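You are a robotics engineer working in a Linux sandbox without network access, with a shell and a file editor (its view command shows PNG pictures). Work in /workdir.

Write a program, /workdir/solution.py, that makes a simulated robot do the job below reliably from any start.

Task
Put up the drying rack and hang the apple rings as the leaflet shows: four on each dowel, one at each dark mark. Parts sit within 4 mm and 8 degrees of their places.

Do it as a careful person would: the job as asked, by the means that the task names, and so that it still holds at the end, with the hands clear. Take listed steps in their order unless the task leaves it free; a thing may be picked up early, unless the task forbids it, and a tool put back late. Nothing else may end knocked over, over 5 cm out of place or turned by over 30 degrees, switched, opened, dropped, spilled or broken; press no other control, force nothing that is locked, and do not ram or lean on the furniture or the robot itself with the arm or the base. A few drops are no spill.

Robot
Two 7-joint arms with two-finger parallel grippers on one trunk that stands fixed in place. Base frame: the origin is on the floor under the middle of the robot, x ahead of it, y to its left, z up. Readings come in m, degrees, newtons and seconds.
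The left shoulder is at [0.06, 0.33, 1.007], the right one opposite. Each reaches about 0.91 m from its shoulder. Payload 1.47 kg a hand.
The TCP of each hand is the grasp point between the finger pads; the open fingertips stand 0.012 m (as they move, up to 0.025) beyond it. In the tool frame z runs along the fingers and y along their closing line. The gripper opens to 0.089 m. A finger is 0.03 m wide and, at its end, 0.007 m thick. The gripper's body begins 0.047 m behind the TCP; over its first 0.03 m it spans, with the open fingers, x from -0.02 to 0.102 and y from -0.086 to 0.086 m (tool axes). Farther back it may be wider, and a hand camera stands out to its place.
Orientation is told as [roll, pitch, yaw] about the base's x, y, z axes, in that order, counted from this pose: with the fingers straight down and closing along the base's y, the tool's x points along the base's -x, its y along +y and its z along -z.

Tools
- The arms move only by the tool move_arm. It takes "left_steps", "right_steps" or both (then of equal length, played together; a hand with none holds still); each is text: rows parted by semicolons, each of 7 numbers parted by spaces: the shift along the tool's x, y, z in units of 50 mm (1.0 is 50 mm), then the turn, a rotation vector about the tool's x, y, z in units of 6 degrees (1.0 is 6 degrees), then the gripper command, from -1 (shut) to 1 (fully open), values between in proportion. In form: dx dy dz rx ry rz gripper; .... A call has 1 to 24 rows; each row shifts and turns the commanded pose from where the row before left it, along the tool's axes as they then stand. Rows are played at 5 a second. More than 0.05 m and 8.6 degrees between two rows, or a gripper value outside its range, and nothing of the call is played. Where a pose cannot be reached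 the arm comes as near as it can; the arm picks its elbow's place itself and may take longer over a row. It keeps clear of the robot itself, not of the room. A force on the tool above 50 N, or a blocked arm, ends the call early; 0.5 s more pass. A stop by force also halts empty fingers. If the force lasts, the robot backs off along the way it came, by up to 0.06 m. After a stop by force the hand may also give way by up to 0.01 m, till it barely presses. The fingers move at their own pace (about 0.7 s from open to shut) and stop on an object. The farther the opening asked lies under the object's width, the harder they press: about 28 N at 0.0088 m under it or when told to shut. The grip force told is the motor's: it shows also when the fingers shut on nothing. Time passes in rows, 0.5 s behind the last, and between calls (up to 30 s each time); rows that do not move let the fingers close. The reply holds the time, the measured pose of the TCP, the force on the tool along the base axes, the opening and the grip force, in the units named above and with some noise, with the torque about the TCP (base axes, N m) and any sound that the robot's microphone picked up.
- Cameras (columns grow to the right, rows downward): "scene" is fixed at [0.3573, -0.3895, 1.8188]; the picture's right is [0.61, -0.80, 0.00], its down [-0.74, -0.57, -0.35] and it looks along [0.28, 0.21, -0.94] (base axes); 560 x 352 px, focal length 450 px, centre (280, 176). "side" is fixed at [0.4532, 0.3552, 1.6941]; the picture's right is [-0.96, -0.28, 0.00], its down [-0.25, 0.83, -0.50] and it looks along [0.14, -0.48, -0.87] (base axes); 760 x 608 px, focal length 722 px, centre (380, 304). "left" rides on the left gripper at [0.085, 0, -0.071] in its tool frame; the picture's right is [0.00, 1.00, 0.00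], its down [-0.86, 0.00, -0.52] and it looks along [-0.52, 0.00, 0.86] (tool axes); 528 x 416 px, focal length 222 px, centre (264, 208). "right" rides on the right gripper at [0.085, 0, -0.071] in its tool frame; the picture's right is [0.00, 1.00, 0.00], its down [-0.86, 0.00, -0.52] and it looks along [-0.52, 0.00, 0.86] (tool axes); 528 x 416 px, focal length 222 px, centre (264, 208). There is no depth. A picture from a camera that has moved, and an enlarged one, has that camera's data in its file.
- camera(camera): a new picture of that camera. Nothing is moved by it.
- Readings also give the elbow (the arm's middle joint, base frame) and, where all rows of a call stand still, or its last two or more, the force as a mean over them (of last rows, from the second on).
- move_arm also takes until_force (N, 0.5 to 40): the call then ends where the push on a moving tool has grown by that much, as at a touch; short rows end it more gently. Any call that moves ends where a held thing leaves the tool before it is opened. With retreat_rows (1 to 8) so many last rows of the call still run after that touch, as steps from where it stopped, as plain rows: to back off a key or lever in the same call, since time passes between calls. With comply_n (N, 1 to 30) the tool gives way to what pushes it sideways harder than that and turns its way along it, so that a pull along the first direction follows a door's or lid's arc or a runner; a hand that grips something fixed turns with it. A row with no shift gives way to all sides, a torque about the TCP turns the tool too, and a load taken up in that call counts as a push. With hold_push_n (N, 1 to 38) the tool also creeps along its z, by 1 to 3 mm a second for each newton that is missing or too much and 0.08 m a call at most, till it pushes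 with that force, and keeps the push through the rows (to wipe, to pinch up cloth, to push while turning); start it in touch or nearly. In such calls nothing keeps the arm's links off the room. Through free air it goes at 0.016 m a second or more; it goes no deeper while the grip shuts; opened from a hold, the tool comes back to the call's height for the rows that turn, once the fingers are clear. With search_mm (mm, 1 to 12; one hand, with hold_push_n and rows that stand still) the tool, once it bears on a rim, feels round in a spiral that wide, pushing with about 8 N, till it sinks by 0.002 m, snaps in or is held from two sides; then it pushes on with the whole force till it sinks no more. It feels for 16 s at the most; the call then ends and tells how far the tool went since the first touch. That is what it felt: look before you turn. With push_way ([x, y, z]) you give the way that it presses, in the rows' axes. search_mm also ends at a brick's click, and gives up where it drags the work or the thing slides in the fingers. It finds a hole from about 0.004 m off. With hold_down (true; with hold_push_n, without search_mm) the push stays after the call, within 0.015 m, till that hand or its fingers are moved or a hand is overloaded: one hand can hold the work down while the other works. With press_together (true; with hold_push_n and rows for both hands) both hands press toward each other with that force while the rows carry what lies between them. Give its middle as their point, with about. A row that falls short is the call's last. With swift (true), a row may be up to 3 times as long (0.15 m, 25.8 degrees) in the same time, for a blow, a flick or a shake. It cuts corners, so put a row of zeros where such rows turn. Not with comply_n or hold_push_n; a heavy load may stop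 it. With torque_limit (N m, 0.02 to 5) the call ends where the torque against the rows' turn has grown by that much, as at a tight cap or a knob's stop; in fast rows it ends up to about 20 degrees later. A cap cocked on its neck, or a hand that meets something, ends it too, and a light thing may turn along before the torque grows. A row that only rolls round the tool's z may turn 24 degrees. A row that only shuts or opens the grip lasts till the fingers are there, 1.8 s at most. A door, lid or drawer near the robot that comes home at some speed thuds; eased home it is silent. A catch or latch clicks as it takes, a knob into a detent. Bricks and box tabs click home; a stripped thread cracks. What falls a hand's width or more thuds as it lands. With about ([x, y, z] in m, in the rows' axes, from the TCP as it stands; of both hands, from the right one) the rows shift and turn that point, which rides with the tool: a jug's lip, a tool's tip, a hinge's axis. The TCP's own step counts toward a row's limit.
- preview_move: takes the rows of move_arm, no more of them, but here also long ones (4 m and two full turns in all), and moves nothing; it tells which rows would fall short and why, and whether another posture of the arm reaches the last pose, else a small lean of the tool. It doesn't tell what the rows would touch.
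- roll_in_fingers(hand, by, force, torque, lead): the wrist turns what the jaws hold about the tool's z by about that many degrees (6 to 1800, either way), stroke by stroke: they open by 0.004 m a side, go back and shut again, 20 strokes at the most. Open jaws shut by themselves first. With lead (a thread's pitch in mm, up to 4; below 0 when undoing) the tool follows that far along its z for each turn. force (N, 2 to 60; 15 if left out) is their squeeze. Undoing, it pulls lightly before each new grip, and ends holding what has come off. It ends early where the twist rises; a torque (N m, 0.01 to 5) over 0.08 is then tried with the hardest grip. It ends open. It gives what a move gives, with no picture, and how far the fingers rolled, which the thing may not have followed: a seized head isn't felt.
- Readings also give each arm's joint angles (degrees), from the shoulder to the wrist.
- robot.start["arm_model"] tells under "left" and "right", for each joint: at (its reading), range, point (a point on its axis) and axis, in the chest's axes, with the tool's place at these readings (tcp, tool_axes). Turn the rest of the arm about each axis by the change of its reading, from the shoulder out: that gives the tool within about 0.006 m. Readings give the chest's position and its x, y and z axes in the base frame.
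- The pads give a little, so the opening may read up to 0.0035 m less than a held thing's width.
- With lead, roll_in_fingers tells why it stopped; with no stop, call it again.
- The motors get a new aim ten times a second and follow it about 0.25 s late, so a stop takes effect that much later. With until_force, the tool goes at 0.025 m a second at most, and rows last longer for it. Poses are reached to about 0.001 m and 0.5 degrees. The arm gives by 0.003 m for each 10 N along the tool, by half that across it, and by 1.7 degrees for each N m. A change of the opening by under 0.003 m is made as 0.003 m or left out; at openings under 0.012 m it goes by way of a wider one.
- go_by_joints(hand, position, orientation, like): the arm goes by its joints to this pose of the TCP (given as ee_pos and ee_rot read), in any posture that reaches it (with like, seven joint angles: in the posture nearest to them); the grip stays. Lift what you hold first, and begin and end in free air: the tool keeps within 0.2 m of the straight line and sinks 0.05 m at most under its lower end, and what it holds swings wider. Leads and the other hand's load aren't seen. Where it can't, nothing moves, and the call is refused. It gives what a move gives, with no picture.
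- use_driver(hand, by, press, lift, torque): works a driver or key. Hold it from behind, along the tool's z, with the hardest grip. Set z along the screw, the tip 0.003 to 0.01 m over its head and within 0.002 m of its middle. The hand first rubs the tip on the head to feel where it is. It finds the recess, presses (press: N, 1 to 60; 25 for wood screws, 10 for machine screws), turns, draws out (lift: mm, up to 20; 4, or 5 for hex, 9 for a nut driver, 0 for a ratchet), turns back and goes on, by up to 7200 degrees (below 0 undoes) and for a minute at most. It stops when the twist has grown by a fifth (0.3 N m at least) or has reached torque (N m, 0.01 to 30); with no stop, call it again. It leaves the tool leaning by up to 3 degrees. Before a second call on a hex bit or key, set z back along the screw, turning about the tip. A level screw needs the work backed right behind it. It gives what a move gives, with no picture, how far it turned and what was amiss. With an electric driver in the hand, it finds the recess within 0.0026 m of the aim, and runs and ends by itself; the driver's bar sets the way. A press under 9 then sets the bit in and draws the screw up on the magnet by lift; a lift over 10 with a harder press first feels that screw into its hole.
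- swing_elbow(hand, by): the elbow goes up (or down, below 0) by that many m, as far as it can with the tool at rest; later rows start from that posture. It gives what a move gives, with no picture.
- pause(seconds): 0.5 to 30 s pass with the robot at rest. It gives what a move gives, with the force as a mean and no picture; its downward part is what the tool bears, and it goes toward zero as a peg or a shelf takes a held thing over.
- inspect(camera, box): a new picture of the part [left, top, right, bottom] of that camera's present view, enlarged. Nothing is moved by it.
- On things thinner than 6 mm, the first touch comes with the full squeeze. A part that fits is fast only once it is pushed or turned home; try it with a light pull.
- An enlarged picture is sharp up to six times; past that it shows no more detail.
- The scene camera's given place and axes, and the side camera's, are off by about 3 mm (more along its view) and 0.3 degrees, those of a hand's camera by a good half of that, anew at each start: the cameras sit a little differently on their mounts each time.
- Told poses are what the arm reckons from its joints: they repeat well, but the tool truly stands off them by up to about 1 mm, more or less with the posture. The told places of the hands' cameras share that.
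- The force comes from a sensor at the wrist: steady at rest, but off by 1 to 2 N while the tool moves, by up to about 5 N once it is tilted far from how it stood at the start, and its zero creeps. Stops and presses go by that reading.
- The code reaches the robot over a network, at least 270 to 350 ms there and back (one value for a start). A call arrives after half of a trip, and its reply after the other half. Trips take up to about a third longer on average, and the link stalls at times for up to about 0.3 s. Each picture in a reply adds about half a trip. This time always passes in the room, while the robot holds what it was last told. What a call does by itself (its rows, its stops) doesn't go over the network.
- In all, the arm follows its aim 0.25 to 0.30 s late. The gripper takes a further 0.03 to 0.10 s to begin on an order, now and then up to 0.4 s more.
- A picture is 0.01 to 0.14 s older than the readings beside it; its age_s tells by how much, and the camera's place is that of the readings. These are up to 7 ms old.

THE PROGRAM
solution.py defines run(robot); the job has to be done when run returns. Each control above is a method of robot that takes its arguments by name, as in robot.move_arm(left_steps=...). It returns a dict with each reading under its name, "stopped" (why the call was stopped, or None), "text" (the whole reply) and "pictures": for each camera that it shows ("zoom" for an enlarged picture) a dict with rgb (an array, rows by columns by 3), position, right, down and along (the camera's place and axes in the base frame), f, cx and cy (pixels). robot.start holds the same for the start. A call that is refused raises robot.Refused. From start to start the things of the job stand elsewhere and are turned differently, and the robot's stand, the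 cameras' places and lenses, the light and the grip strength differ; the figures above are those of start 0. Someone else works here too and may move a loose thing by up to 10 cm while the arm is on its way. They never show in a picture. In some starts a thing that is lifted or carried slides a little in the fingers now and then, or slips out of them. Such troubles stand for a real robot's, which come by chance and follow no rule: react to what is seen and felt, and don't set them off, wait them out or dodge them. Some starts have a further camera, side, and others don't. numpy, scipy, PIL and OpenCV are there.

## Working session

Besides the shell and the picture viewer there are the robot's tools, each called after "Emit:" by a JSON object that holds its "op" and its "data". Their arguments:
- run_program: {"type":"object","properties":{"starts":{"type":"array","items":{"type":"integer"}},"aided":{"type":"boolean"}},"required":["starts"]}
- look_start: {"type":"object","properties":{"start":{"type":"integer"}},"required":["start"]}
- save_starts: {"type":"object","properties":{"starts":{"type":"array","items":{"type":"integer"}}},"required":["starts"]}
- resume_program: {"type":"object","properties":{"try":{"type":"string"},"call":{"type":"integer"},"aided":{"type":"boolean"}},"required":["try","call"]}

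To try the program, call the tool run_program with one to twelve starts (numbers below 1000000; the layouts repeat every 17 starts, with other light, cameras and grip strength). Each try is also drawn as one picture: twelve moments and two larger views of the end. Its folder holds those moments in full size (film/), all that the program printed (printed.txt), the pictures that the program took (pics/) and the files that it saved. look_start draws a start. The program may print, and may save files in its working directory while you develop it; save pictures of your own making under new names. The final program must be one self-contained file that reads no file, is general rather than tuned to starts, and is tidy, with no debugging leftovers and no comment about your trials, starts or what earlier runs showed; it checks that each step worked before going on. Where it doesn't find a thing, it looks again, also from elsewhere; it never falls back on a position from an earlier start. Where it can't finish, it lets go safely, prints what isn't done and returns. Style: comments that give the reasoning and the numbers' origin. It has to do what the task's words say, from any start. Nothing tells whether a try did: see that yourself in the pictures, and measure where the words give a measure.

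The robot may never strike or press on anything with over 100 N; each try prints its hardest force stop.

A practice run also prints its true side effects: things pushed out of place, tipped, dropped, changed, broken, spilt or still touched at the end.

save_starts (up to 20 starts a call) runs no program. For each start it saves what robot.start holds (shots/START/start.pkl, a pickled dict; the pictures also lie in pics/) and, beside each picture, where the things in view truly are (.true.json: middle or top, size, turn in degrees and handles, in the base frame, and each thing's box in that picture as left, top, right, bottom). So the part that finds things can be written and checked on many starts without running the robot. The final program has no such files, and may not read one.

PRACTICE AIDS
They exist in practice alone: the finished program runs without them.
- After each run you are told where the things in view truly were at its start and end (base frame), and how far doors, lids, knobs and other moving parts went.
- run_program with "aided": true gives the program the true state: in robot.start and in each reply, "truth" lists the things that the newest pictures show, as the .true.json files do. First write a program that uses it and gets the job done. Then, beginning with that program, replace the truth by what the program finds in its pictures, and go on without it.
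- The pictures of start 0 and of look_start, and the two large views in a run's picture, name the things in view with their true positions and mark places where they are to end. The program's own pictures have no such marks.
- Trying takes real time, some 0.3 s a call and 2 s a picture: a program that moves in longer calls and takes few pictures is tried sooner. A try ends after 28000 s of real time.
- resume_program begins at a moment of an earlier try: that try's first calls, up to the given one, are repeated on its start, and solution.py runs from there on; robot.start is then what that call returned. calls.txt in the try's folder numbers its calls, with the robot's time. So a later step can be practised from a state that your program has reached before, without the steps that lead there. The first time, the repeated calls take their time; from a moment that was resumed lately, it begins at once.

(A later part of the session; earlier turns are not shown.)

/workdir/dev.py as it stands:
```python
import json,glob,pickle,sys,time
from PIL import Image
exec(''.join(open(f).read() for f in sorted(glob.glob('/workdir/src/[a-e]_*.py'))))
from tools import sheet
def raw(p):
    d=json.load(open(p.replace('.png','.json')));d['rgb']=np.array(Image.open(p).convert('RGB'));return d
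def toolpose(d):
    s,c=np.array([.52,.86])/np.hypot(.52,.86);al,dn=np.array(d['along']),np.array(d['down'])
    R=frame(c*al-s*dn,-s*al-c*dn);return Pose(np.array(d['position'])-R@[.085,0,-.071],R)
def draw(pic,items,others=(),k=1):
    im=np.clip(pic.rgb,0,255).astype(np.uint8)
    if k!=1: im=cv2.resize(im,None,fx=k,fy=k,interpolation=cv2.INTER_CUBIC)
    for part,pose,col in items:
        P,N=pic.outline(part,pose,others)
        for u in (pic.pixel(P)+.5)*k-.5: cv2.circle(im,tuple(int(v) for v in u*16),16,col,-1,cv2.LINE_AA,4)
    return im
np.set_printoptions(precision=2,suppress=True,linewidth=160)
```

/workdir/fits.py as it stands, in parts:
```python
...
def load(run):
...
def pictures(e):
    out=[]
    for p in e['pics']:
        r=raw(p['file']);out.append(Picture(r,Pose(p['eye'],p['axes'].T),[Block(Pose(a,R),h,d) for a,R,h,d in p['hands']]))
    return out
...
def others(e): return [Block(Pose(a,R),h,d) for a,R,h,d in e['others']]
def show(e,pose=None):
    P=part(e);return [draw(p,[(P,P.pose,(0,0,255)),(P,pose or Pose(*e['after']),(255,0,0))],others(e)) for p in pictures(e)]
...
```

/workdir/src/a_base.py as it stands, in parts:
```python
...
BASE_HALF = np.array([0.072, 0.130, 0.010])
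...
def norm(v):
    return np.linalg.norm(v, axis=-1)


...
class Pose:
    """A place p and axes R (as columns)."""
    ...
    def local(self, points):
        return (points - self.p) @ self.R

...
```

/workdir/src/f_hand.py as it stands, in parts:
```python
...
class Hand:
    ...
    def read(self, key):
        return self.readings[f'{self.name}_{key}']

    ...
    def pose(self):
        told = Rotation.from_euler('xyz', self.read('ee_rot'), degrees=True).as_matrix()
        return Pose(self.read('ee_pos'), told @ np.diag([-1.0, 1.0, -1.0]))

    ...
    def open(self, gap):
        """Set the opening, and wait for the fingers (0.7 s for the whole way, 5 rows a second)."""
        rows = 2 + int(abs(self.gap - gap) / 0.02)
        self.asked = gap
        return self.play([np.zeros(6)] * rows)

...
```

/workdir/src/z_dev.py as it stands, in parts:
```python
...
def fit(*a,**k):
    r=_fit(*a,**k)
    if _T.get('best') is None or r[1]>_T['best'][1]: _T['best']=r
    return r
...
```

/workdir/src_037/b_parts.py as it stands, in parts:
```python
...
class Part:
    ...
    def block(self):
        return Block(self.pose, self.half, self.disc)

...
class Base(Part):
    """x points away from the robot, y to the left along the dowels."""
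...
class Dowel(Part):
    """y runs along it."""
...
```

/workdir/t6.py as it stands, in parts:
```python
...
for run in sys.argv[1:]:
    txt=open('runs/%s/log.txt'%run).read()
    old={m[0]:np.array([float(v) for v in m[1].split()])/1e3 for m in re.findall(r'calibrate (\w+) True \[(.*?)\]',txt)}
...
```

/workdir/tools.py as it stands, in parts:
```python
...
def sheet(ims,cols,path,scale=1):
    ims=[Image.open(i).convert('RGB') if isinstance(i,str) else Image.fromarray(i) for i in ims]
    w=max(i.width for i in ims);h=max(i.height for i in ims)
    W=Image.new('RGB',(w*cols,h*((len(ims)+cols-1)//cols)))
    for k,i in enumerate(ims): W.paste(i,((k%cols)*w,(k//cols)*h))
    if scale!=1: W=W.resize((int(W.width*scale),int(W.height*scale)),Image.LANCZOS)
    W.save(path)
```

View /workdir/runs/044_start58/film.png

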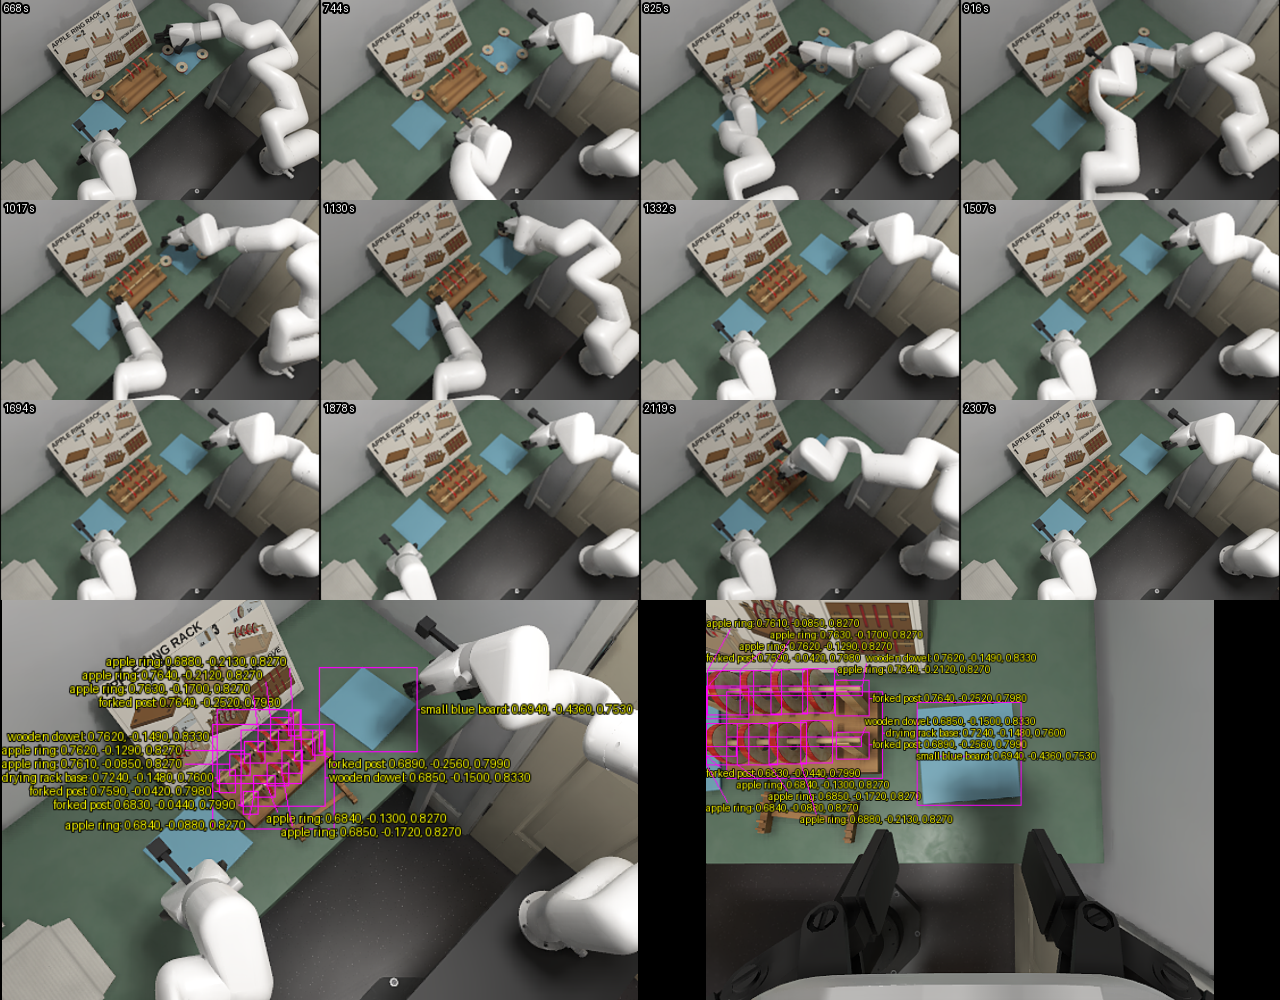

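```bash
cd /workdir && cat dl.sh; cut -c1-210 runs/044_start58/log.txt | sed -n 1,215p
```

```text
#!/bin/bash
# drops, troubles and finds of a run, in short
grep 'PLAN\|DROP\|TROUBLE\|thing .* new\|rack found (\|forget\|FAIL\|> fetch\|> set_down\|> lift\|> lay\|EXC\|not done\|thud' runs/$1/log.txt | sed 's/ @ .* \([a-z_]* [a-z_]*\)$/ @\1/; s/ axis.*//; s/np.float64//g' | cut -c1-${W:-150} | head -${2:-30}
  683   calibrate left True [84.2 -0.8 -66.7]
  695   calibrate right True [83.9 -0.2 -69.2]
  695   stock 0 2 missing ['Post', 'Dowel', 'Ring', 'Mat'] gone []
  695 > survey list
  716   m0 drop_moved m Base FAIL 0.54 2090 moved [-0.4 0.3 0.0] 0.0 axis [-1.6 88.4 0.0]
  716   m1 drop_moved s Base ok 0.54 2090 moved [-0.4 0.3 0.0] 0.0 axis [-1.6 88.4 0.0]
  716   stock 1 8 missing ['Post', 'Dowel', 'Ring'] gone []
  725   m2 find_base_again m Base FAIL 0.52 258 moved [1.5 -0.2 0.0] 0.0 axis [-1.6 88.4 0.0]
  725   m3 find_base_again s Base ok 0.52 258 moved [1.5 -0.2 0.0] 0.0 axis [-1.6 88.4 0.0]
  725   rack found ('Dowel', '[763.4 -161.6 833.1]') ('Post', '[684.0 -43.1 798.6]') ('Post', '[690.3 -253.6 798.3]') ('Ring', '[764.5 -183.5 827.2]') ('Ring', '[762.9 -142.1 827.2]') ('Ring', '[764.9 -226.4 82
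  725   stock 2 8 missing ['Post'] gone []
  753   m4 drop_moved m Base FAIL 0.63 2656 moved [-1.6 -0.0 0.0] 0.0 axis [-1.6 88.4 0.0]
  753   m5 drop_moved s Base ok 0.63 2653 moved [-1.6 -0.0 0.0] 0.0 axis [-1.6 88.4 0.0]
  753   stock 3 14 missing ['Post'] gone []
  767   m6 find_base_again m Base FAIL 0.69 177 moved [0.9 -0.3 0.0] 0.0 axis [-1.6 88.4 0.0]
  767   m7 find_base_again s Base ok 0.69 177 moved [0.9 -0.3 0.0] 0.0 axis [-1.6 88.4 0.0]
  767   rack found ('Post', '[759.3 -41.5 798.3]') ('Post', '[765.3 -252.5 798.5]')
  767   stock 4 14 missing [] gone []
  767 > lift_dowel right 1
  774   m8 find_base_again m Base ok 0.79 150 moved [-2.2 -0.0 0.0] 0.0 axis [-1.6 88.4 0.0]
  774   m9 inspect_row s Dowel ok 0.84 94 moved [0.2 -0.7 -0.2] 0.1 axis [-1.3 88.7 0.0]
  774   m10 inspect_row s Ring ok 0.79 130 moved [0.2 0.4 -0.2] 0.3 axis [-1.6 88.4 0.4]
  774   m11 inspect_row s Ring ok 0.80 122 moved [0.0 -0.2 -0.2] 0.6 axis [-1.8 88.2 0.3]
  774   m12 inspect_row s Ring ok 0.75 48 moved [0.4 0.3 -0.1] 1.2 axis [-2.1 87.7 0.9]
  789   guarded True went [-1.1 42.9 -0.3] left [-0.3 -0.7 0.1] dF [0.0 -0.2 -0.2] T [-8.0 34.0 33.0]
  794   grasp True 0.008 27.5 J [-9.0 54.0 -0.0 105.0 -38.0 -54.0 -69.0]
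  798 > take_ring left 0.063
  799 > fetch left any_grips Ring[811.3 16.5 758.3]
  807 > fetch left wall_grips Ring[811.3 16.5 758.3]
  817   m13 look_closely s Ring ok 0.96 79 moved [0.5 -1.2 -0.2] 0.0 axis [6.6 -3.5 82.5]
  822   guarded True went [-2.7 2.1 -23.4] left [0.2 -0.7 0.6] dF [0.0 0.1 0.4] T [4.0 -3.0 5.0]
  824   grasp True 0.0192 6.4 J [28.0 63.0 -12.0 72.0 -19.0 0.0 31.0]
  825 > set_down left 1
  825   m14 grip_is_known m Ring ok 0.92 89 moved [-0.7 -1.0 -0.5] 2.4 axis [4.8 -4.9 83.1]
  832   guarded False went [0.4 -1.1 -27.5] left [-0.2 0.0 -18.5] dF [0.2 0.1 0.0] T [3.0 -1.0 5.0] J [34.0 52.0 -22.0 104.0 -15.0 -27.0 32.0]
  836   guarded True went [-0.7 0.0 50.3] left [0.7 0.0 -0.3] dF [-0.3 0.0 0.5] T [4.0 1.0 4.0]
  836 > take_ring left 0.063
  840   m15 look_closely s Ring ok 0.95 150 moved [0.2 -0.3 -0.7] 0.0 axis [-0.0 -0.0 90.0]
  845   guarded True went [0.2 0.5 -21.9] left [-0.2 0.0 -0.1] dF [0.0 -0.2 0.1] T [2.0 -3.0 5.0]
  848   grasp True 0.0556 8.1 J [41.0 57.0 -26.0 104.0 -6.0 -34.0 29.0]
  851 > thread left 1 0.063
  861   m16 sight m Ring ok 0.77 130 moved [-0.0 -0.0 -0.5] 3.1 axis [-2.0 86.4 -3.0]
  861   m17 tip 0.71 36 moved [0.6 0.0 -0.1]
  874   m18 look_at_hung_ring s Ring ok 0.88 129 moved [0.6 -1.9 0.5] 1.1 axis [-0.2 89.8 0.0]
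  874   m19 measure_dowel m Dowel ok 0.87 69 moved [-0.1 -0.1 1.1] 0.3 axis [-1.2 88.8 0.1]
  877 > lay right 1
  881   m20 find_base_again m Base ok 0.81 113 moved [0.3 -0.5 0.0] 0.0 axis [-1.6 88.4 0.0]
  881   m21 measure_dowel m Dowel ok 0.83 118 moved [0.2 -0.0 -1.1] 0.8 axis [-1.6 88.1 -0.9]
  889   guarded True went [0.7 -0.4 -11.9] left [-0.6 0.1 -0.6] dF [-0.1 -0.3 1.1] T [-13.0 34.0 38.0]
  892 > true_row right 1
  892   m22 find_base_again m Base ok 0.79 138 moved [-0.2 0.1 0.0] 0.0 axis [-1.6 88.4 0.0]
  892   m23 inspect_row s Dowel ok 0.74 78 moved [-0.2 -0.7 -1.1] 0.7 axis [-1.6 88.4 0.0]
  892   m24 inspect_row s Ring ok 0.77 130 moved [0.2 -0.4 -1.1] 0.9 axis [-1.5 88.5 0.2]
  892   m25 inspect_row s Ring ok 0.78 122 moved [0.2 -0.4 -1.2] 0.9 axis [-1.6 88.4 0.2]
  892   m26 inspect_row s Ring ok 0.78 48 moved [0.2 -0.2 -1.1] 0.8 axis [-2.2 87.6 0.9]
  892   m27 inspect_row s Ring ok 0.75 115 moved [-0.0 2.1 -1.2] 1.4 axis [-0.1 89.9 -0.1]
  892 > shift_dowel right 1 0
  902   guarded True went [-1.3 28.0 -1.6] left [0.4 -1.0 0.8] dF [-0.1 -0.2 0.3] T [-5.0 34.0 37.0]
  905   grasp True 0.008 28.4 J [-11.0 54.0 -0.0 103.0 -41.0 -53.0 -67.0]
  912   guarded True went [0.9 -1.0 -1.9] left [-0.5 0.9 -0.4] dF [0.0 -0.1 0.9] T [1.0 39.0 38.0]
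  916   m28 find_base_again m Base ok 0.82 143 moved [-0.1 -0.0 0.0] 0.1 axis [-1.5 88.5 0.0]
  916   m29 inspect_row s Dowel ok 0.79 81 moved [-0.1 -0.2 0.3] 0.4 axis [-1.7 88.3 0.0]
  916   m30 inspect_row s Ring ok 0.78 128 moved [0.2 -0.4 0.2] 0.6 axis [-1.7 88.2 0.4]
  916   m31 inspect_row s Ring ok 0.75 119 moved [0.6 -0.4 0.3] 0.7 axis [-2.1 87.9 0.3]
  916   m32 inspect_row s Ring ok 0.78 48 moved [0.2 -0.9 0.4] 0.9 axis [-1.8 88.2 0.1]
  916   m33 inspect_row s Ring ok 0.82 118 moved [0.3 -0.3 0.4] 0.5 axis [-0.0 89.8 0.2]
  916   errors 1 [-0.9] [-1.7 -1.3 -1.8 -0.2] [0.4 0.6 0.3 1.5] 0
  916 > take_dowel left -1
  930   m34 look_closely s Dowel ok 0.92 106 moved [1.1 0.3 -0.2] 0.1 axis [6.4 83.6 0.0]
  934   guarded True went [-0.9 -0.2 -23.1] left [0.4 -0.1 0.6] dF [0.0 0.1 0.0] T [5.0 -7.0 3.0]
  936   grasp True 0.008 27.5 J [28.0 34.0 7.0 108.0 26.0 22.0 -88.0]
  947   m35 measure_dowel m Dowel ok 0.90 70 moved [-0.5 -0.6 -0.0] 0.1 axis [-1.8 88.1 -0.1]
  947 > take_ring right -0.063
  954   m36 look_closely s Ring ok 0.92 150 moved [-1.3 -1.8 0.3] 0.0 axis [-0.0 -0.0 90.0]
  960   guarded True went [-0.3 -0.7 -21.3] left [0.2 0.4 -0.2] dF [0.0 -0.1 -0.2] T [2.0 38.0 26.0]
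  962   grasp True 0.0556 6.6 J [-37.0 57.0 25.0 104.0 -40.0 -28.0 -4.0]
  966 > thread right -1 -0.063
  976   m37 sight m Ring ok 0.81 130 moved [0.5 0.0 -0.1] 0.4 axis [1.4 -82.0 7.9]
  976   m38 tip 0.72 36 moved [-0.1 -0.0 -0.2]
  988   m39 look_at_hung_ring s Ring ok 0.78 129 moved [1.0 0.2 -0.0] 4.7 axis [2.9 87.1 0.1]
  988   m40 measure_dowel m Dowel ok 0.81 141 moved [0.4 -0.1 -0.1] 0.0 axis [-1.8 88.2 -0.1]
  988 > take_ring right -0.021
  998   m41 look_closely s Ring ok 0.94 150 moved [-1.0 -0.6 -0.2] 0.0 axis [-0.0 0.0 90.0]
 1003   guarded True went [0.5 0.6 -22.6] left [0.1 -0.2 0.3] dF [0.1 0.2 0.3] T [1.0 41.0 25.0]
 1005   grasp True 0.0556 7.6 J [-18.0 44.0 -1.0 130.0 -37.0 -52.0 5.0]
 1009 > thread right -1 -0.021
 1009 ! right stopped (right hand): the held thing left the tool; the commanded pose is now the measured one
 1012 TROUBLE a hand lost what it held @ sight go_low swing check
a hand lost what it held
 1012 > recover
 1013   forget ('Ring', '[724.0 -355.8 794.5]') recover
 1018   guarded True went [-0.2 -0.1 50.1] left [0.2 0.1 -0.1] dF [-0.3 -0.1 0.0] T [4.0 37.0 12.0]
 1019 > survey list
 1028   m42 drop_moved m Base ok 0.81 552 moved [1.7 0.6 0.0] 0.2 axis [-1.7 88.3 0.0]
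 1028   stock 5 5 missing [] gone []
 1028     thing Ring new [722.5 -338.9 758.9] z [-0.0 0.2 1.0]
 1030 > take_ring right -0.021
 1038   m43 look_closely s Ring ok 0.94 150 moved [-0.9 -1.0 0.1] 0.0 axis [-0.9 8.8 81.2]
 1043   guarded True went [-0.8 -0.2 -22.4] left [0.4 -0.0 0.3] dF [-0.1 0.2 0.0] T [-4.0 46.0 26.0]
 1044   grasp True 0.0556 6.3 J [-14.0 51.0 -5.0 104.0 -62.0 -40.0 20.0]
 1048 > thread right -1 -0.021
 1059   m44 sight m Ring ok 0.82 131 moved [0.0 0.1 0.3] 1.2 axis [2.7 -80.6 9.0]
 1059   m45 tip 0.73 36 moved [-0.9 -0.0 0.4]
 1074   m46 look_at_hung_ring s Ring ok 0.71 128 moved [0.7 -0.3 0.3] 0.3 axis [-1.8 88.2 -0.1]
 1074   m47 measure_dowel m Dowel ok 0.87 114 moved [0.6 0.0 -0.2] 0.3 axis [-1.9 88.1 -0.1]
 1074 > take_ring right 0.021
 1084   m48 look_closely s Ring ok 0.93 150 moved [-0.8 -0.3 1.2] 0.0 axis [-0.0 -0.0 90.0]
 1089   guarded True went [-0.4 0.4 -23.3] left [0.1 -0.3 0.5] dF [-0.1 0.2 0.1] T [2.0 33.0 9.0]
 1090   grasp True 0.0544 10.5 J [-12.0 28.0 -8.0 124.0 145.0 33.0 -157.0]
 1090 ! right stopped in row 2 (right hand): the held thing left the tool; the commanded pose is now the measured one
 1091 TROUBLE a hand lost what it held @ take_ring pick move check
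a hand lost what it held
 1091 > recover
 1094 > survey list
 1094   m49 drop_moved m Base ok 0.80 75 moved [-0.2 -0.6 0.0] 0.1 axis [-1.6 88.4 0.0]
 1094   stock 6 2 missing [] gone []
 1094   m50 grip_is_known m Ring ok 0.92 128 moved [0.8 -0.0 -0.3] 1.1 axis [-1.1 0.1 88.9]
 1094 > thread right -1 0.021
 1109   m51 sight m Ring ok 0.87 127 moved [-0.0 0.0 -0.0] 0.4 axis [1.6 -88.3 0.6]
 1109   m52 tip 0.67 36 moved [-1.2 -0.0 1.0]
 1121   m53 look_at_hung_ring s Ring ok 0.77 125 moved [-0.2 -1.3 -0.3] 2.2 axis [0.6 89.4 0.0]
 1121   m54 measure_dowel m Dowel ok 0.87 94 moved [-0.2 -0.0 -0.4] 0.4 axis [-1.7 88.3 0.1]
 1121 > take_ring right 0.063
 1130   m55 look_closely s Ring ok 0.93 150 moved [-1.0 -0.1 0.8] 0.0 axis [0.2 -8.9 81.1]
 1134   guarded True went [-0.1 -1.2 -22.8] left [0.2 0.4 0.7] dF [0.0 0.0 -0.4] T [3.0 28.0 5.0]
 1136   grasp True 0.0556 8.0 J [-1.0 53.0 -16.0 82.0 138.0 14.0 -120.0]
 1141 > thread right -1 0.063
 1152   m56 sight m Ring ok 0.74 130 moved [-0.1 0.0 -0.0] 0.0 axis [1.8 -88.2 0.1]
 1152   m57 tip 0.64 36 moved [-0.7 -0.0 0.8]
 1163   m58 look_at_hung_ring s Ring ok 0.85 126 moved [1.2 -0.9 -0.3] 0.6 axis [-1.4 88.5 0.3]
 1163   m59 measure_dowel m Dowel ok 0.91 66 moved [0.2 -0.1 -0.3] 0.3 axis [-1.8 88.1 0.2]
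 1163 > lay left -1
 1166   m60 find_base_again m Base ok 0.75 113 moved [0.5 0.1 0.0] 0.1 axis [-1.7 88.3 0.0]
 1166   m61 measure_dowel m Dowel ok 0.64 121 moved [-0.2 -0.0 0.4] 0.2 axis [-2.0 88.0 0.0]
 1176   guarded True went [0.6 0.5 -12.4] left [-0.3 -0.3 -0.2] dF [-0.1 -0.1 1.0] T [-10.0 -1.0 4.0]
 1180 > true_row left -1
 1180   m62 find_base_again m Base ok 0.78 111 moved [0.2 -0.1 0.0] 0.2 axis [-1.5 88.5 0.0]
 1180   m63 inspect_row s Dowel ok 0.65 78 moved [-1.0 1.0 -0.8] 59.6 axis [-1.7 88.3 0.0]
 1180   m64 inspect_row s Ring ok 0.69 48 moved [-1.0 0.2 -0.9] 0.5 axis [-1.5 88.5 -0.2]
 1180   m65 inspect_row s Ring ok 0.77 47 moved [-0.5 0.0 -0.9] 1.6 axis [-0.7 89.1 -0.6]
 1180   m66 inspect_row s Ring ok 0.71 123 moved [-1.9 -0.3 -0.8] 0.1 axis [-1.7 88.3 -0.0]
 1180   m67 inspect_row s Ring ok 0.68 130 moved [-1.0 -0.5 -0.7] 3.6 axis [-0.4 89.4 -0.5]
 1180 > shift_dowel left -1 0
 1185   guarded True went [1.2 -25.6 -0.1] left [-0.3 0.2 0.2] dF [-0.2 0.2 0.0] T [1.0 -4.0 8.0]
 1186   grasp True 0.008 27.9 J [37.0 51.0 -4.0 112.0 17.0 -54.0 -85.0]
 1194   guarded True went [0.2 -0.3 -2.0] left [-0.0 0.7 -0.5] dF [0.1 0.1 0.5] T [-2.0 -2.0 5.0]
 1198   m68 find_base_again m Base FAIL 0.71 122 moved [0.0 0.1 0.0] 0.0 axis [-1.6 88.4 0.0]
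 1198   m69 find_base_again s Base ok 0.71 122 moved [0.0 0.1 0.0] 0.0 axis [-1.6 88.4 0.0]
 1198   m70 inspect_row s Dowel FAIL 0.54 81 moved [0.2 -0.7 -0.2] 0.5 axis [-1.7 88.3 0.0]
 1198   forget ('Dowel', '[685.8 -149.6 833.5]') ('Ring', '[687.7 -214.3 827.9]') ('Ring', '[686.5 -172.9 827.7]') ('Ring', '[685.2 -130.2 827.5]') ('Ring', '[683.9 -87.9 827.3]') inspect_row
 1198 TROUBLE the dowel is not in the forks @ step work_on_row true_row inspect_row
the dowel is not in the forks
 1198 > recover
 1202   guarded True went [-0.6 0.1 50.1] left [0.6 -0.1 -0.1] dF [-0.4 0.1 -0.1] T [2.0 0.0 7.0]
 1202 > survey list
 1223   m71 drop_moved m Base FAIL 0.61 1211 moved [-1.1 0.3 0.0] 0.1 axis [-1.7 88.3 0.0]
 1223   m72 drop_moved s Base ok 0.61 1211 moved [-1.1 0.3 0.0] 0.1 axis [-1.7 88.3 0.0]
 1223   stock 7 8 missing ['Dowel', 'Ring'] gone []
 1231   m73 find_base_again m Base FAIL 0.62 148 moved [1.0 0.1 0.0] 0.0 axis [-1.7 88.3 0.0]
 1231   m74 find_base_again s Base ok 0.62 148 moved [1.0 0.1 0.0] 0.0 axis [-1.7 88.3 0.0]
 1231   rack found
 1231   stock 8 8 missing ['Dowel', 'Ring'] gone []
 1281   m75 drop_moved m Base FAIL 0.57 2067 moved [-1.0 0.0 0.0] 0.0 axis [-1.7 88.3 0.0]
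 1281   m76 drop_moved s Base ok 0.57 2067 moved [-1.0 0.0 0.0] 0.0 axis [-1.7 88.3 0.0]
 1281   stock 9 14 missing ['Dowel', 'Ring'] gone []
 1293   m77 find_base_again m Base FAIL 0.62 142 moved [0.1 0.4 0.0] 0.0 axis [-1.6 88.4 0.0]
 1293   m78 find_base_again s Base ok 0.62 142 moved [0.1 0.4 0.0] 0.0 axis [-1.6 88.4 0.0]
 1293   rack found
 1293   stock 10 14 missing ['Dowel', 'Ring'] gone []
 1330   swing failed left [603.7 -227.2 1050.0] [31.6 8.9 -1.3 119.9 -41.4 26.2 64.1]
 1340   m79 drop_moved m Base FAIL 0.61 2522 moved [0.0 -0.4 0.0] 0.1 axis [-1.7 88.3 0.0]
 1340   m80 drop_moved s Base ok 0.61 2523 moved [0.0 -0.4 0.0] 0.1 axis [-1.7 88.3 0.0]
 1340   stock 11 19 missing ['Dowel', 'Ring'] gone []
 1354   m81 find_base_again m Base FAIL 0.62 142 moved [0.1 -0.3 0.0] 0.1 axis [-1.6 88.4 0.0]
 1354   m82 find_base_again s Base ok 0.62 142 moved [0.2 -0.3 0.0] 0.1 axis [-1.6 88.4 0.0]
 1354   rack found
 1354   stock 12 19 missing ['Dowel', 'Ring'] gone []
 1354 > take_dowel left -1
 1354   forget doubt
 1354 TROUBLE no dowel can be taken @ step work_on_row take_dowel give_up
no dowel can be taken
 1354 > recover
 1354 > survey list
 1403   m83 drop_moved m Base FAIL 0.69 1223 moved [-0.4 0.3 0.0] 0.0 axis [-1.6 88.4 0.0]
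 1403   m84 drop_moved s Base ok 0.70 1153 moved [-0.4 0.3 0.0] 0.0 axis [-1.7 88.3 0.0]
 1403   stock 13 8 missing ['Dowel', 'Ring'] gone []
 1411   m85 find_base_again m Base FAIL 0.64 143 moved [0.9 -0.5 0.0] 0.1 axis [-1.6 88.4 0.0]
 1411   m86 find_base_again s Base ok 0.64 143 moved [0.9 -0.5 0.0] 0.1 axis [-1.6 88.4 0.0]
 1411   rack found
 1411   stock 14 8 missing ['Dowel', 'Ring'] gone []
 1461   m87 drop_moved m Base FAIL 0.62 2152 moved [-1.1 0.5 0.0] 0.1 axis [-1.6 88.4 0.0]
 1461   m88 drop_moved s Base ok 0.62 2151 moved [-1.1 0.5 0.0] 0.1 axis [-1.6 88.4 0.0]
 1461   stock 15 14 missing ['Dowel', 'Ring'] gone []
 1474   m89 find_base_again m Base FAIL 0.59 143 moved [0.7 -0.6 0.0] 0.0 axis [-1.6 88.4 0.0]
 1474   m90 find_base_again s Base ok 0.59 143 moved [0.7 -0.6 0.0] 0.0 axis [-1.6 88.4 0.0]
 1474   rack found
 1474   stock 16 14 missing ['Dowel', 'Ring'] gone []
 1512   swing failed left [604.1 -228.0 1050.0] [31.6 8.9 -1.3 120.0 -40.6 25.9 63.4]
 1522   m91 drop_moved m Base FAIL 0.62 2884 moved [-0.6 0.6 0.0] 0.1 axis [-1.7 88.3 0.0]
 1522   m92 drop_moved s Base ok 0.63 2734 moved [-0.6 0.6 0.0] 0.1 axis [-1.7 88.3 0.0]
 1522   stock 17 19 missing ['Dowel', 'Ring'] gone []
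 1538   m93 find_base_again m Base FAIL 0.62 140 moved [0.1 -0.4 0.0] 0.1 axis [-1.6 88.4 0.0]
 1538   m94 find_base_again s Base ok 0.62 140 moved [0.1 -0.5 0.0] 0.1 axis [-1.6 88.4 0.0]
 1538   rack found
 1538   stock 18 19 missing ['Dowel', 'Ring'] gone []
 1538 > take_dowel left -1
 1538   forget doubt
 1538 TROUBLE no dowel can be taken @ step work_on_row take_dowel give_up
no dowel can be taken
 1538 > recover
 1538 > survey list
 1588   m95 drop_moved m Base FAIL 0.71 1127 moved [0.3 0.6 0.0] 0.1 axis [-1.7 88.3 0.0]
 1588   m96 drop_moved s Base ok 0.71 1131 moved [0.3 0.6 0.0] 0.1 axis [-1.7 88.3 0.0]
 1588   stock 19 8 missing ['Dowel', 'Ring'] gone []
 1598   m97 find_base_again m Base FAIL 0.62 143 moved [0.4 -0.9 0.0] 0.1 axis [-1.6 88.4 0.0]
```

```bash
cd /workdir && cat fits.py | head -40; python fits.py 044_start58:63,70; cat src/c_fit.py
```

```text
from dev import *
import os
def load(run):
    L=pickle.load(open('runs/%s/fits.pkl'%run,'rb'));J={}
    for f in glob.glob('runs/%s/pics/*.json'%run):
        if f.endswith('true.json'): continue
        d=json.load(open(f));J[f]=d
    for e in L:
        for p in e['pics']:
            c=[f for f,d in J.items() if abs(d['f']-p['f'])<.06 and norm(np.array(d['position'])-p['told'])<2e-4 and ('cx' not in p or abs(d['cx']-p['cx'])+abs(d['cy']-p['cy'])<.2)]
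            p['file']=sorted(c)[0].replace('.json','.png') if c else None
    return L
def pictures(e):
    out=[]
    for p in e['pics']:
        r=raw(p['file']);out.append(Picture(r,Pose(p['eye'],p['axes'].T),[Block(Pose(a,R),h,d) for a,R,h,d in p['hands']]))
    return out
def part(e): return globals()[e['kind']](Pose(*e['before']))
def others(e): return [Block(Pose(a,R),h,d) for a,R,h,d in e['others']]
def show(e,pose=None):
    P=part(e);return [draw(p,[(P,P.pose,(0,0,255)),(P,pose or Pose(*e['after']),(255,0,0))],others(e)) for p in pictures(e)]
if __name__=='__main__':
    ims=[];cache={}
    for a in sys.argv[1:]:
        run,ns=a.split(':');L=cache.setdefault(run,load(run))
        for n in ns.split(','): ims+=show(L[int(n)])
    sheet(ims,min(3,len(ims)),'pics/f.png',1 if len(ims)<3 else .85)
# ---------------------------------------------------------------- pictures and outline fits

def told_camera(raw):
    return Pose(raw['position'], frame(raw['along'], np.array(raw['right'])))


class Picture:
    """A picture with its camera, and the blocks that were in the way when it was taken."""

    def __init__(self, raw, camera, hands=()):
        self.rgb = cv2.GaussianBlur(raw['rgb'].astype(np.float32), (0, 0), 0.8)
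        self.eye, self.axes = camera.p, camera.R.T
        self.f = raw['f']
        self.centre = np.array([raw['cx'], raw['cy']]) - 0.5
        self.size = np.array(self.rgb.shape[1::-1])
        self.hands = [b for b in hands if b.distance(self.eye) > 0.005]       # without the camera itself
        self.slopes = [cv2.Sobel(self.rgb, cv2.CV_32F, *d, scale=1 / 8) for d in ((1, 0), (0, 1))]

    def depth(self, points):
        return (points - self.eye) @ self.axes[2]

    def pixel(self, points):
        d = (points - self.eye) @ self.axes.T
        return self.centre + self.f * d[..., :2] / np.maximum(d[..., 2:], 1e-4)

    def shows(self, points, border=2):
        uv = self.pixel(points)
        return np.all((uv > border) & (uv < self.size - 1 - border), -1)

    def sample(self, image, uv):
        uv = uv.astype(np.float32)
        return cv2.remap(image, uv[..., 0], uv[..., 1], cv2.INTER_LINEAR, borderMode=cv2.BORDER_REPLICATE)

    def outline(self, part, pose, others):
        """The part's visible edge points, and the normals of those edges in the picture."""
        points, ways = part.edges(pose.local(self.eye))
        points, ways = pose.at(points), ways @ pose.R.T
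        along = self.pixel(points + 1e-4 * ways) - self.pixel(points)
        # An edge that points nearly at the camera is short in the picture: thin its points out.
        extent = norm(along) * np.maximum(self.depth(points), 1e-4) / (1e-4 * self.f)
        keep = self.shows(points) & (np.diff(np.floor(np.cumsum(np.minimum(2.5 * extent, 1))), prepend=0) > 0)
        for block in [*self.hands, *others]:
            keep &= ~block.hides(self.eye, points, 0.0005)
        return points[keep], unit(along[keep] @ [[0, 1], [-1, 0]])

    def edges_across(self, uv, normals, reach):
        """Offsets (pixels) and strengths (0 to 1) of the picture's edges along each normal."""
        steps = np.arange(-reach - 1, reach + 2)
        where = uv[:, None] + steps[:, None] * normals[:, None]
        gx, gy = (self.sample(s, where) for s in self.slopes)
        nx, ny = normals.T[:, :, None, None]
        # Contrast relative to the brightness, so that a part in the hand's shadow counts the same.
        level = norm(self.sample(self.rgb, where)).mean(1, keepdims=True) + 50
        across = norm(gx * nx + gy * ny) / level
        lengthwise = norm(gy * nx - gx * ny) / level
        a, b, c = across[:, :-2], across[:, 1:-1], across[:, 2:]
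        offsets = steps[1:-1] + np.clip(0.5 * (a - c) / np.minimum(a - 2 * b + c, -1e-9), -0.5, 0.5)
        clean = np.maximum(b - lengthwise[:, 1:-1], 0) ** 2
        return offsets, np.where((b > a) & (b >= c), clean / (clean + 0.025 ** 2), 0)


def fit(part, pictures, play, reach, others=(), start=None):
    """Move a part until its outline lies on the pictures' edges.

    `play` is how far it may be from its present pose: three lengths and three angles in its own
    axes, 0 where it cannot move. Edges are sought within `reach`. Each outline point is drawn to
    the edges near it, and "near" shrinks step by step, so clutter and shadows drop out.
    Returns the pose, the share of the outline that found an edge, and the number of points seen.
    """
    play = np.r_[play[:3], np.radians(play[3:])]
    pose = start or part.pose
    support = count = 0
    for radius in (reach, reach / 2, reach / 4):
        rows = []
        for picture in pictures:
            points, normals = picture.outline(part, pose, others)
            if not len(points):
                continue
            uv, scale = picture.pixel(points), picture.depth(points) / picture.f
            # How far each point moves along its normal, in m, as the part shifts and turns.
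            ray = (uv - picture.centre) / picture.f
            pull = np.column_stack([normals, -np.sum(normals * ray, 1)]) @ picture.axes @ pose.R
            slope = np.hstack([pull, np.cross(pose.local(points), pull)])
            window = int(np.clip(1.5 * radius / scale.min(), 3, 40))
            offsets, strengths = picture.edges_across(uv, normals, window)
            rows.append((slope * play, offsets * scale[:, None], strengths, scale[:, None]))
        count = sum(len(r[0]) for r in rows)
        if count < 8:
            return pose, 0, count
        drift = part.pose.inverse() * pose
        drift = np.r_[drift.p, np.radians(turn_of(drift.R))] / np.maximum(play, 1e-9) * (play > 0)
        step = np.zeros(6)
        for blur in radius * 0.7 ** np.arange(1, 7):
            A, b, support = np.eye(6), -drift, 0
            for slope, offsets, strengths, scale in rows:
                miss = offsets - (slope @ step)[:, None]
                near = strengths * np.exp(-0.5 * (miss / np.maximum(blur, 0.8 * scale)) ** 2)
                # Neighbouring points share their errors: all of them together count as about 30
                # readings that are each good to 0.3 mm or half a pixel.
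                weight = near / (near.sum(1, keepdims=True) + 0.15) * min(1, 30 / count)
                weight /= 0.0003 ** 2 + (0.5 * scale) ** 2
                A = A + (slope.T * weight.sum(1)) @ slope
                b = b + slope.T @ (weight * offsets).sum(1)
                support += (strengths * (np.abs(miss) < np.maximum(part.blur, scale))).max(1).sum() / count
            step = np.linalg.solve(A, b)
        step *= play
        pose = pose * Pose(step[:3], turn_by(np.degrees(step[3:])))
    return pose, support, count


def best_fit(part, pictures, play, reach, others, starts):
    """The best of the fits from several first guesses."""
    return max((fit(part, pictures, play, reach, others, s) for s in starts), key=lambda found: found[1])
```

View /workdir/pics/f.png

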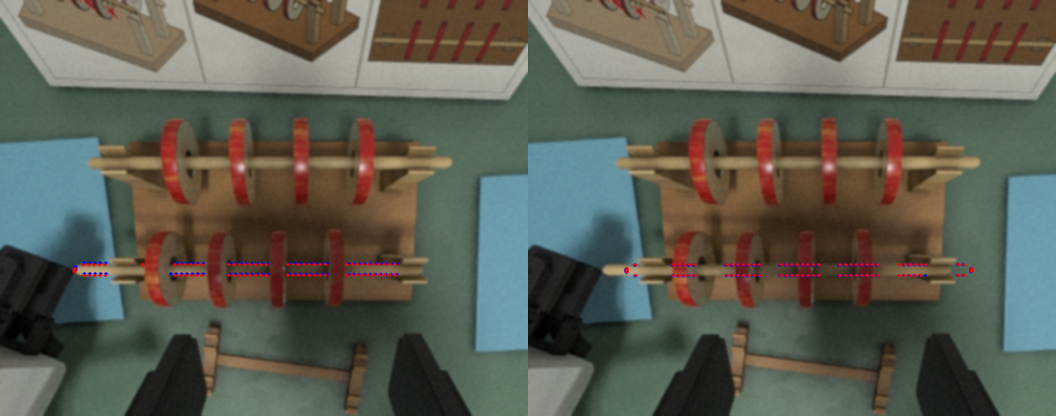

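```bash
cd /workdir && cat > v9.py <<'EOF'
from fits import *
run=sys.argv[1];n=int(sys.argv[2])
L=load(run);e=L[n]
J={f:json.load(open(f)) for f in glob.glob('runs/%s/pics/*.json'%run) if not f.endswith('true.json')}
p=e['pics'][0]
c=sorted(f for f,d in J.items() if abs(d['f']-p['f'])<.06 and norm(np.array(d['position'])-p['told'])<2e-4)
print(c)
p['file']=c[int(sys.argv[3])].replace('.json','.png')
sheet(show(e),1,'pics/f.png',2)
EOF
python v9.py 044_start58 70 1
grep -h "inspect_row s Dowel" runs/03[2-9]*/log.txt runs/04*/log.txt | awk '{print $7}' | sort -n | awk '{a[NR]=$1} END{print NR, a[1],a[2],a[3],a[4],a[5],a[6],a[7],a[8],a[9],a[10], "median",a[int(NR/2)]}'
grep -h "measure_dowel . Dowel" runs/03[2-9]*/log.txt runs/04*/log.txt | awk '{print $7}' | sort -n | awk '{a[NR]=$1} END{print NR, a[1],a[2],a[3],a[4],a[5],a[6],a[7],a[8],a[9],a[10], "median",a[int(NR/2)]}'
grep -h "inspect_row s Ring" runs/03[2-9]*/log.txt runs/04*/log.txt | awk '{print $7}' | sort -n | awk '{a[NR]=$1} END{print NR, a[1],a[2],a[3],a[4],a[5],a[6],a[7],a[8],a[9],a[10], "median",a[int(NR/2)]}'
```

```text
['runs/044_start58/pics/695_zoom.json', 'runs/044_start58/pics/709_zoom.json']
184 0.54 0.65 0.65 0.66 0.66 0.66 0.67 0.67 0.68 0.68 median 0.79
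305 0.46 0.64 0.67 0.68 0.68 0.68 0.69 0.69 0.69 0.70 median 0.86
727 0.62 0.63 0.63 0.64 0.64 0.64 0.65 0.65 0.65 0.66 median 0.80
```

View /workdir/pics/f.png

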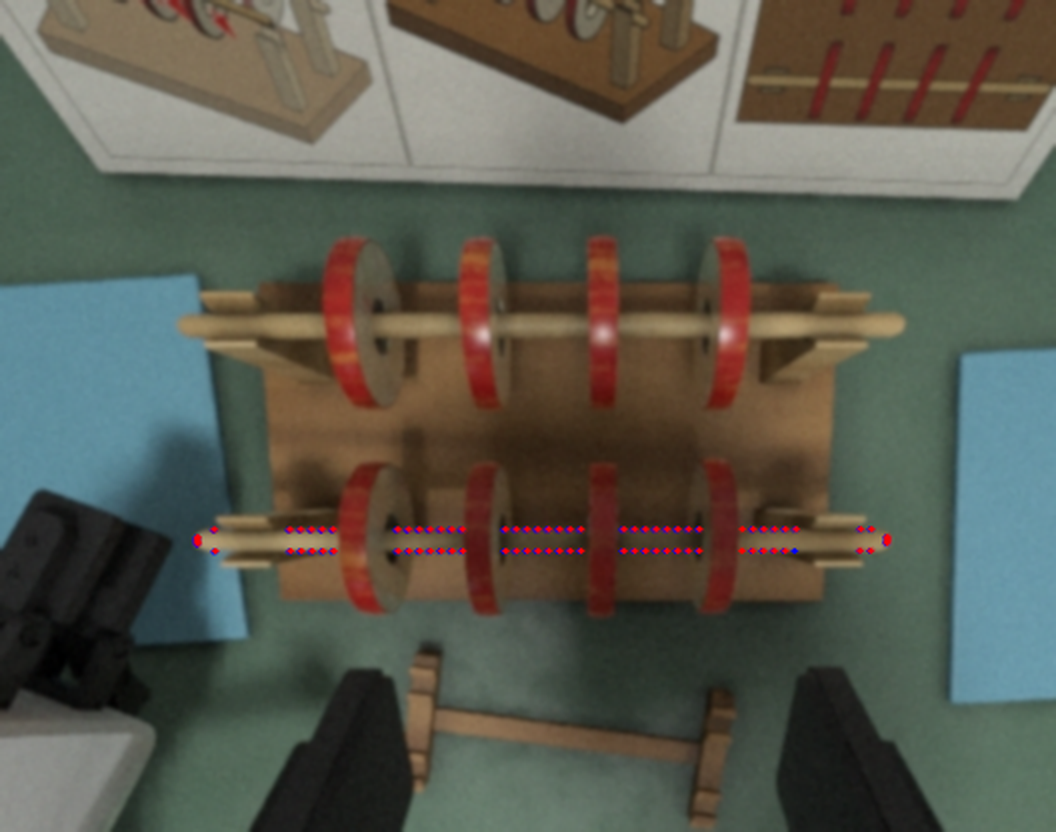

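```bash
cd /workdir && cat > v10.py <<'EOF'
# dowel support in overlook pictures: present (rings known / unknown) and absent
from fits import *
import re
def load2(run):
    L=pickle.load(open('runs/%s/fits.pkl'%run,'rb'))
    J={f:json.load(open(f)) for f in sorted(glob.glob('runs/%s/pics/*_zoom.json'%run))}
    used={}
    out=[]
    log=open('runs/%s/log.txt'%run).read()
    for n in re.findall(r' m(\d+) inspect_row s Dowel',log):
        e=L[int(n)];p=e['pics'][0]
        c=[f for f,d in J.items() if abs(d['f']-p['f'])<.06 and norm(np.array(d['position'])-p['told'])<2e-4]
        if not c: continue
        # choose the file with the best support
        best=None
        for f in c:
            p['file']=f.replace('.json','.png')
            s=fit(Dowel(Pose(*e['after'])),pictures(e),Dowel.play_in_rack,0.003,others(e))[1]
            if best is None or s>best[0]: best=(s,p['file'])
        p['file']=best[1];out.append((n,e,best[0]))
    return out
rows=[]
for run in sys.argv[1:]:
    run=run.replace('runs/','')
    try: E=load2(run)
    except Exception as x: print(run,x);continue
    for n,e,s in E:
        P=pictures(e);O=others(e);pose=Pose(*e['after'])
        norings=[b for b in O if not b.disc]
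        g=[pose*Pose(y*Y) for y in np.arange(-0.012,0.013,0.006)]
        unk=max(fit(Dowel(a),P,Dowel.play_in_rack,0.005,norings)[1] for a in g)
        base=[b for b in O if np.allclose(b.half,BASE_HALF)][0]
        row=np.sign(base.pose.local(pose.p)[0])
        ab=None
        if row>0 and sum(np.allclose(b.half,Dowel.half) and b.pose.p[2]>.82 for b in O)==0:
            bed=Base(base.pose).bed(-1)
            ab=max(fit(Dowel(bed*Pose(y*Y)),P,Dowel.play_in_rack,0.005,O+[Dowel(pose).block()])[1] for y in np.arange(-0.03,0.031,0.006))
        rows.append((run,n,row,s,unk,ab))
        print(run,n,int(row),'known %.2f unknown %.2f'%(s,unk),'absent %.2f'%ab if ab is not None else '',flush=True)
EOF
(python v10.py runs/032_* runs/044_* > /tmp/a.txt &  python v10.py runs/036_* runs/042_* runs/029_* > /tmp/b.txt; wait); cat /tmp/a.txt /tmp/b.txt > /tmp/c.txt; wc -l /tmp/c.txt
echo known; awk '/known/{print $5}' /tmp/c.txt | sort -n | head -12 | xargs; echo unknown;  awk '/known/{print $7}' /tmp/c.txt | sort -n | head -30 | xargs; echo absent; awk '/absent/{print $9}' /tmp/c.txt | sort -rn | xargs
```

```text
252 /tmp/c.txt
known
0.59 0.64 0.65 0.66 0.66 0.66 0.68 0.68 0.68 0.68 0.68 0.69
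unknown
0.43 0.43 0.43 0.44 0.44 0.44 0.45 0.45 0.45 0.45 0.45 0.45 0.45 0.45 0.45 0.45 0.45 0.46 0.46 0.46 0.46 0.46 0.47 0.47 0.47 0.47 0.47 0.47 0.47 0.47
absent
0.13 0.13 0.13 0.12 0.12 0.12 0.12 0.12 0.12 0.12 0.12 0.12 0.12 0.12 0.12 0.12 0.12 0.12 0.12 0.12 0.11 0.11 0.11 0.11 0.11 0.11 0.11 0.11 0.11 0.11 0.11 0.11 0.11 0.11 0.11 0.11 0.11 0.11 0.11 0.11 0.11 0.11 0.11 0.11 0.10 0.10 0.10 0.10 0.10 0.10 0.10 0.10 0.10 0.10 0.10 0.10 0.10 0.10 0.10 0.10 0.10 0.10 0.10 0.10 0.10 0.10 0.10 0.10 0.10 0.10 0.10 0.10 0.10 0.09 0.09 0.09 0.09 0.09 0.09 0.09 0.09 0.09 0.09 0.09 0.09 0.09 0.09 0.09 0.09 0.09 0.09 0.09 0.09 0.09 0.09 0.09 0.09 0.08 0.08 0.08 0.08 0.08
```

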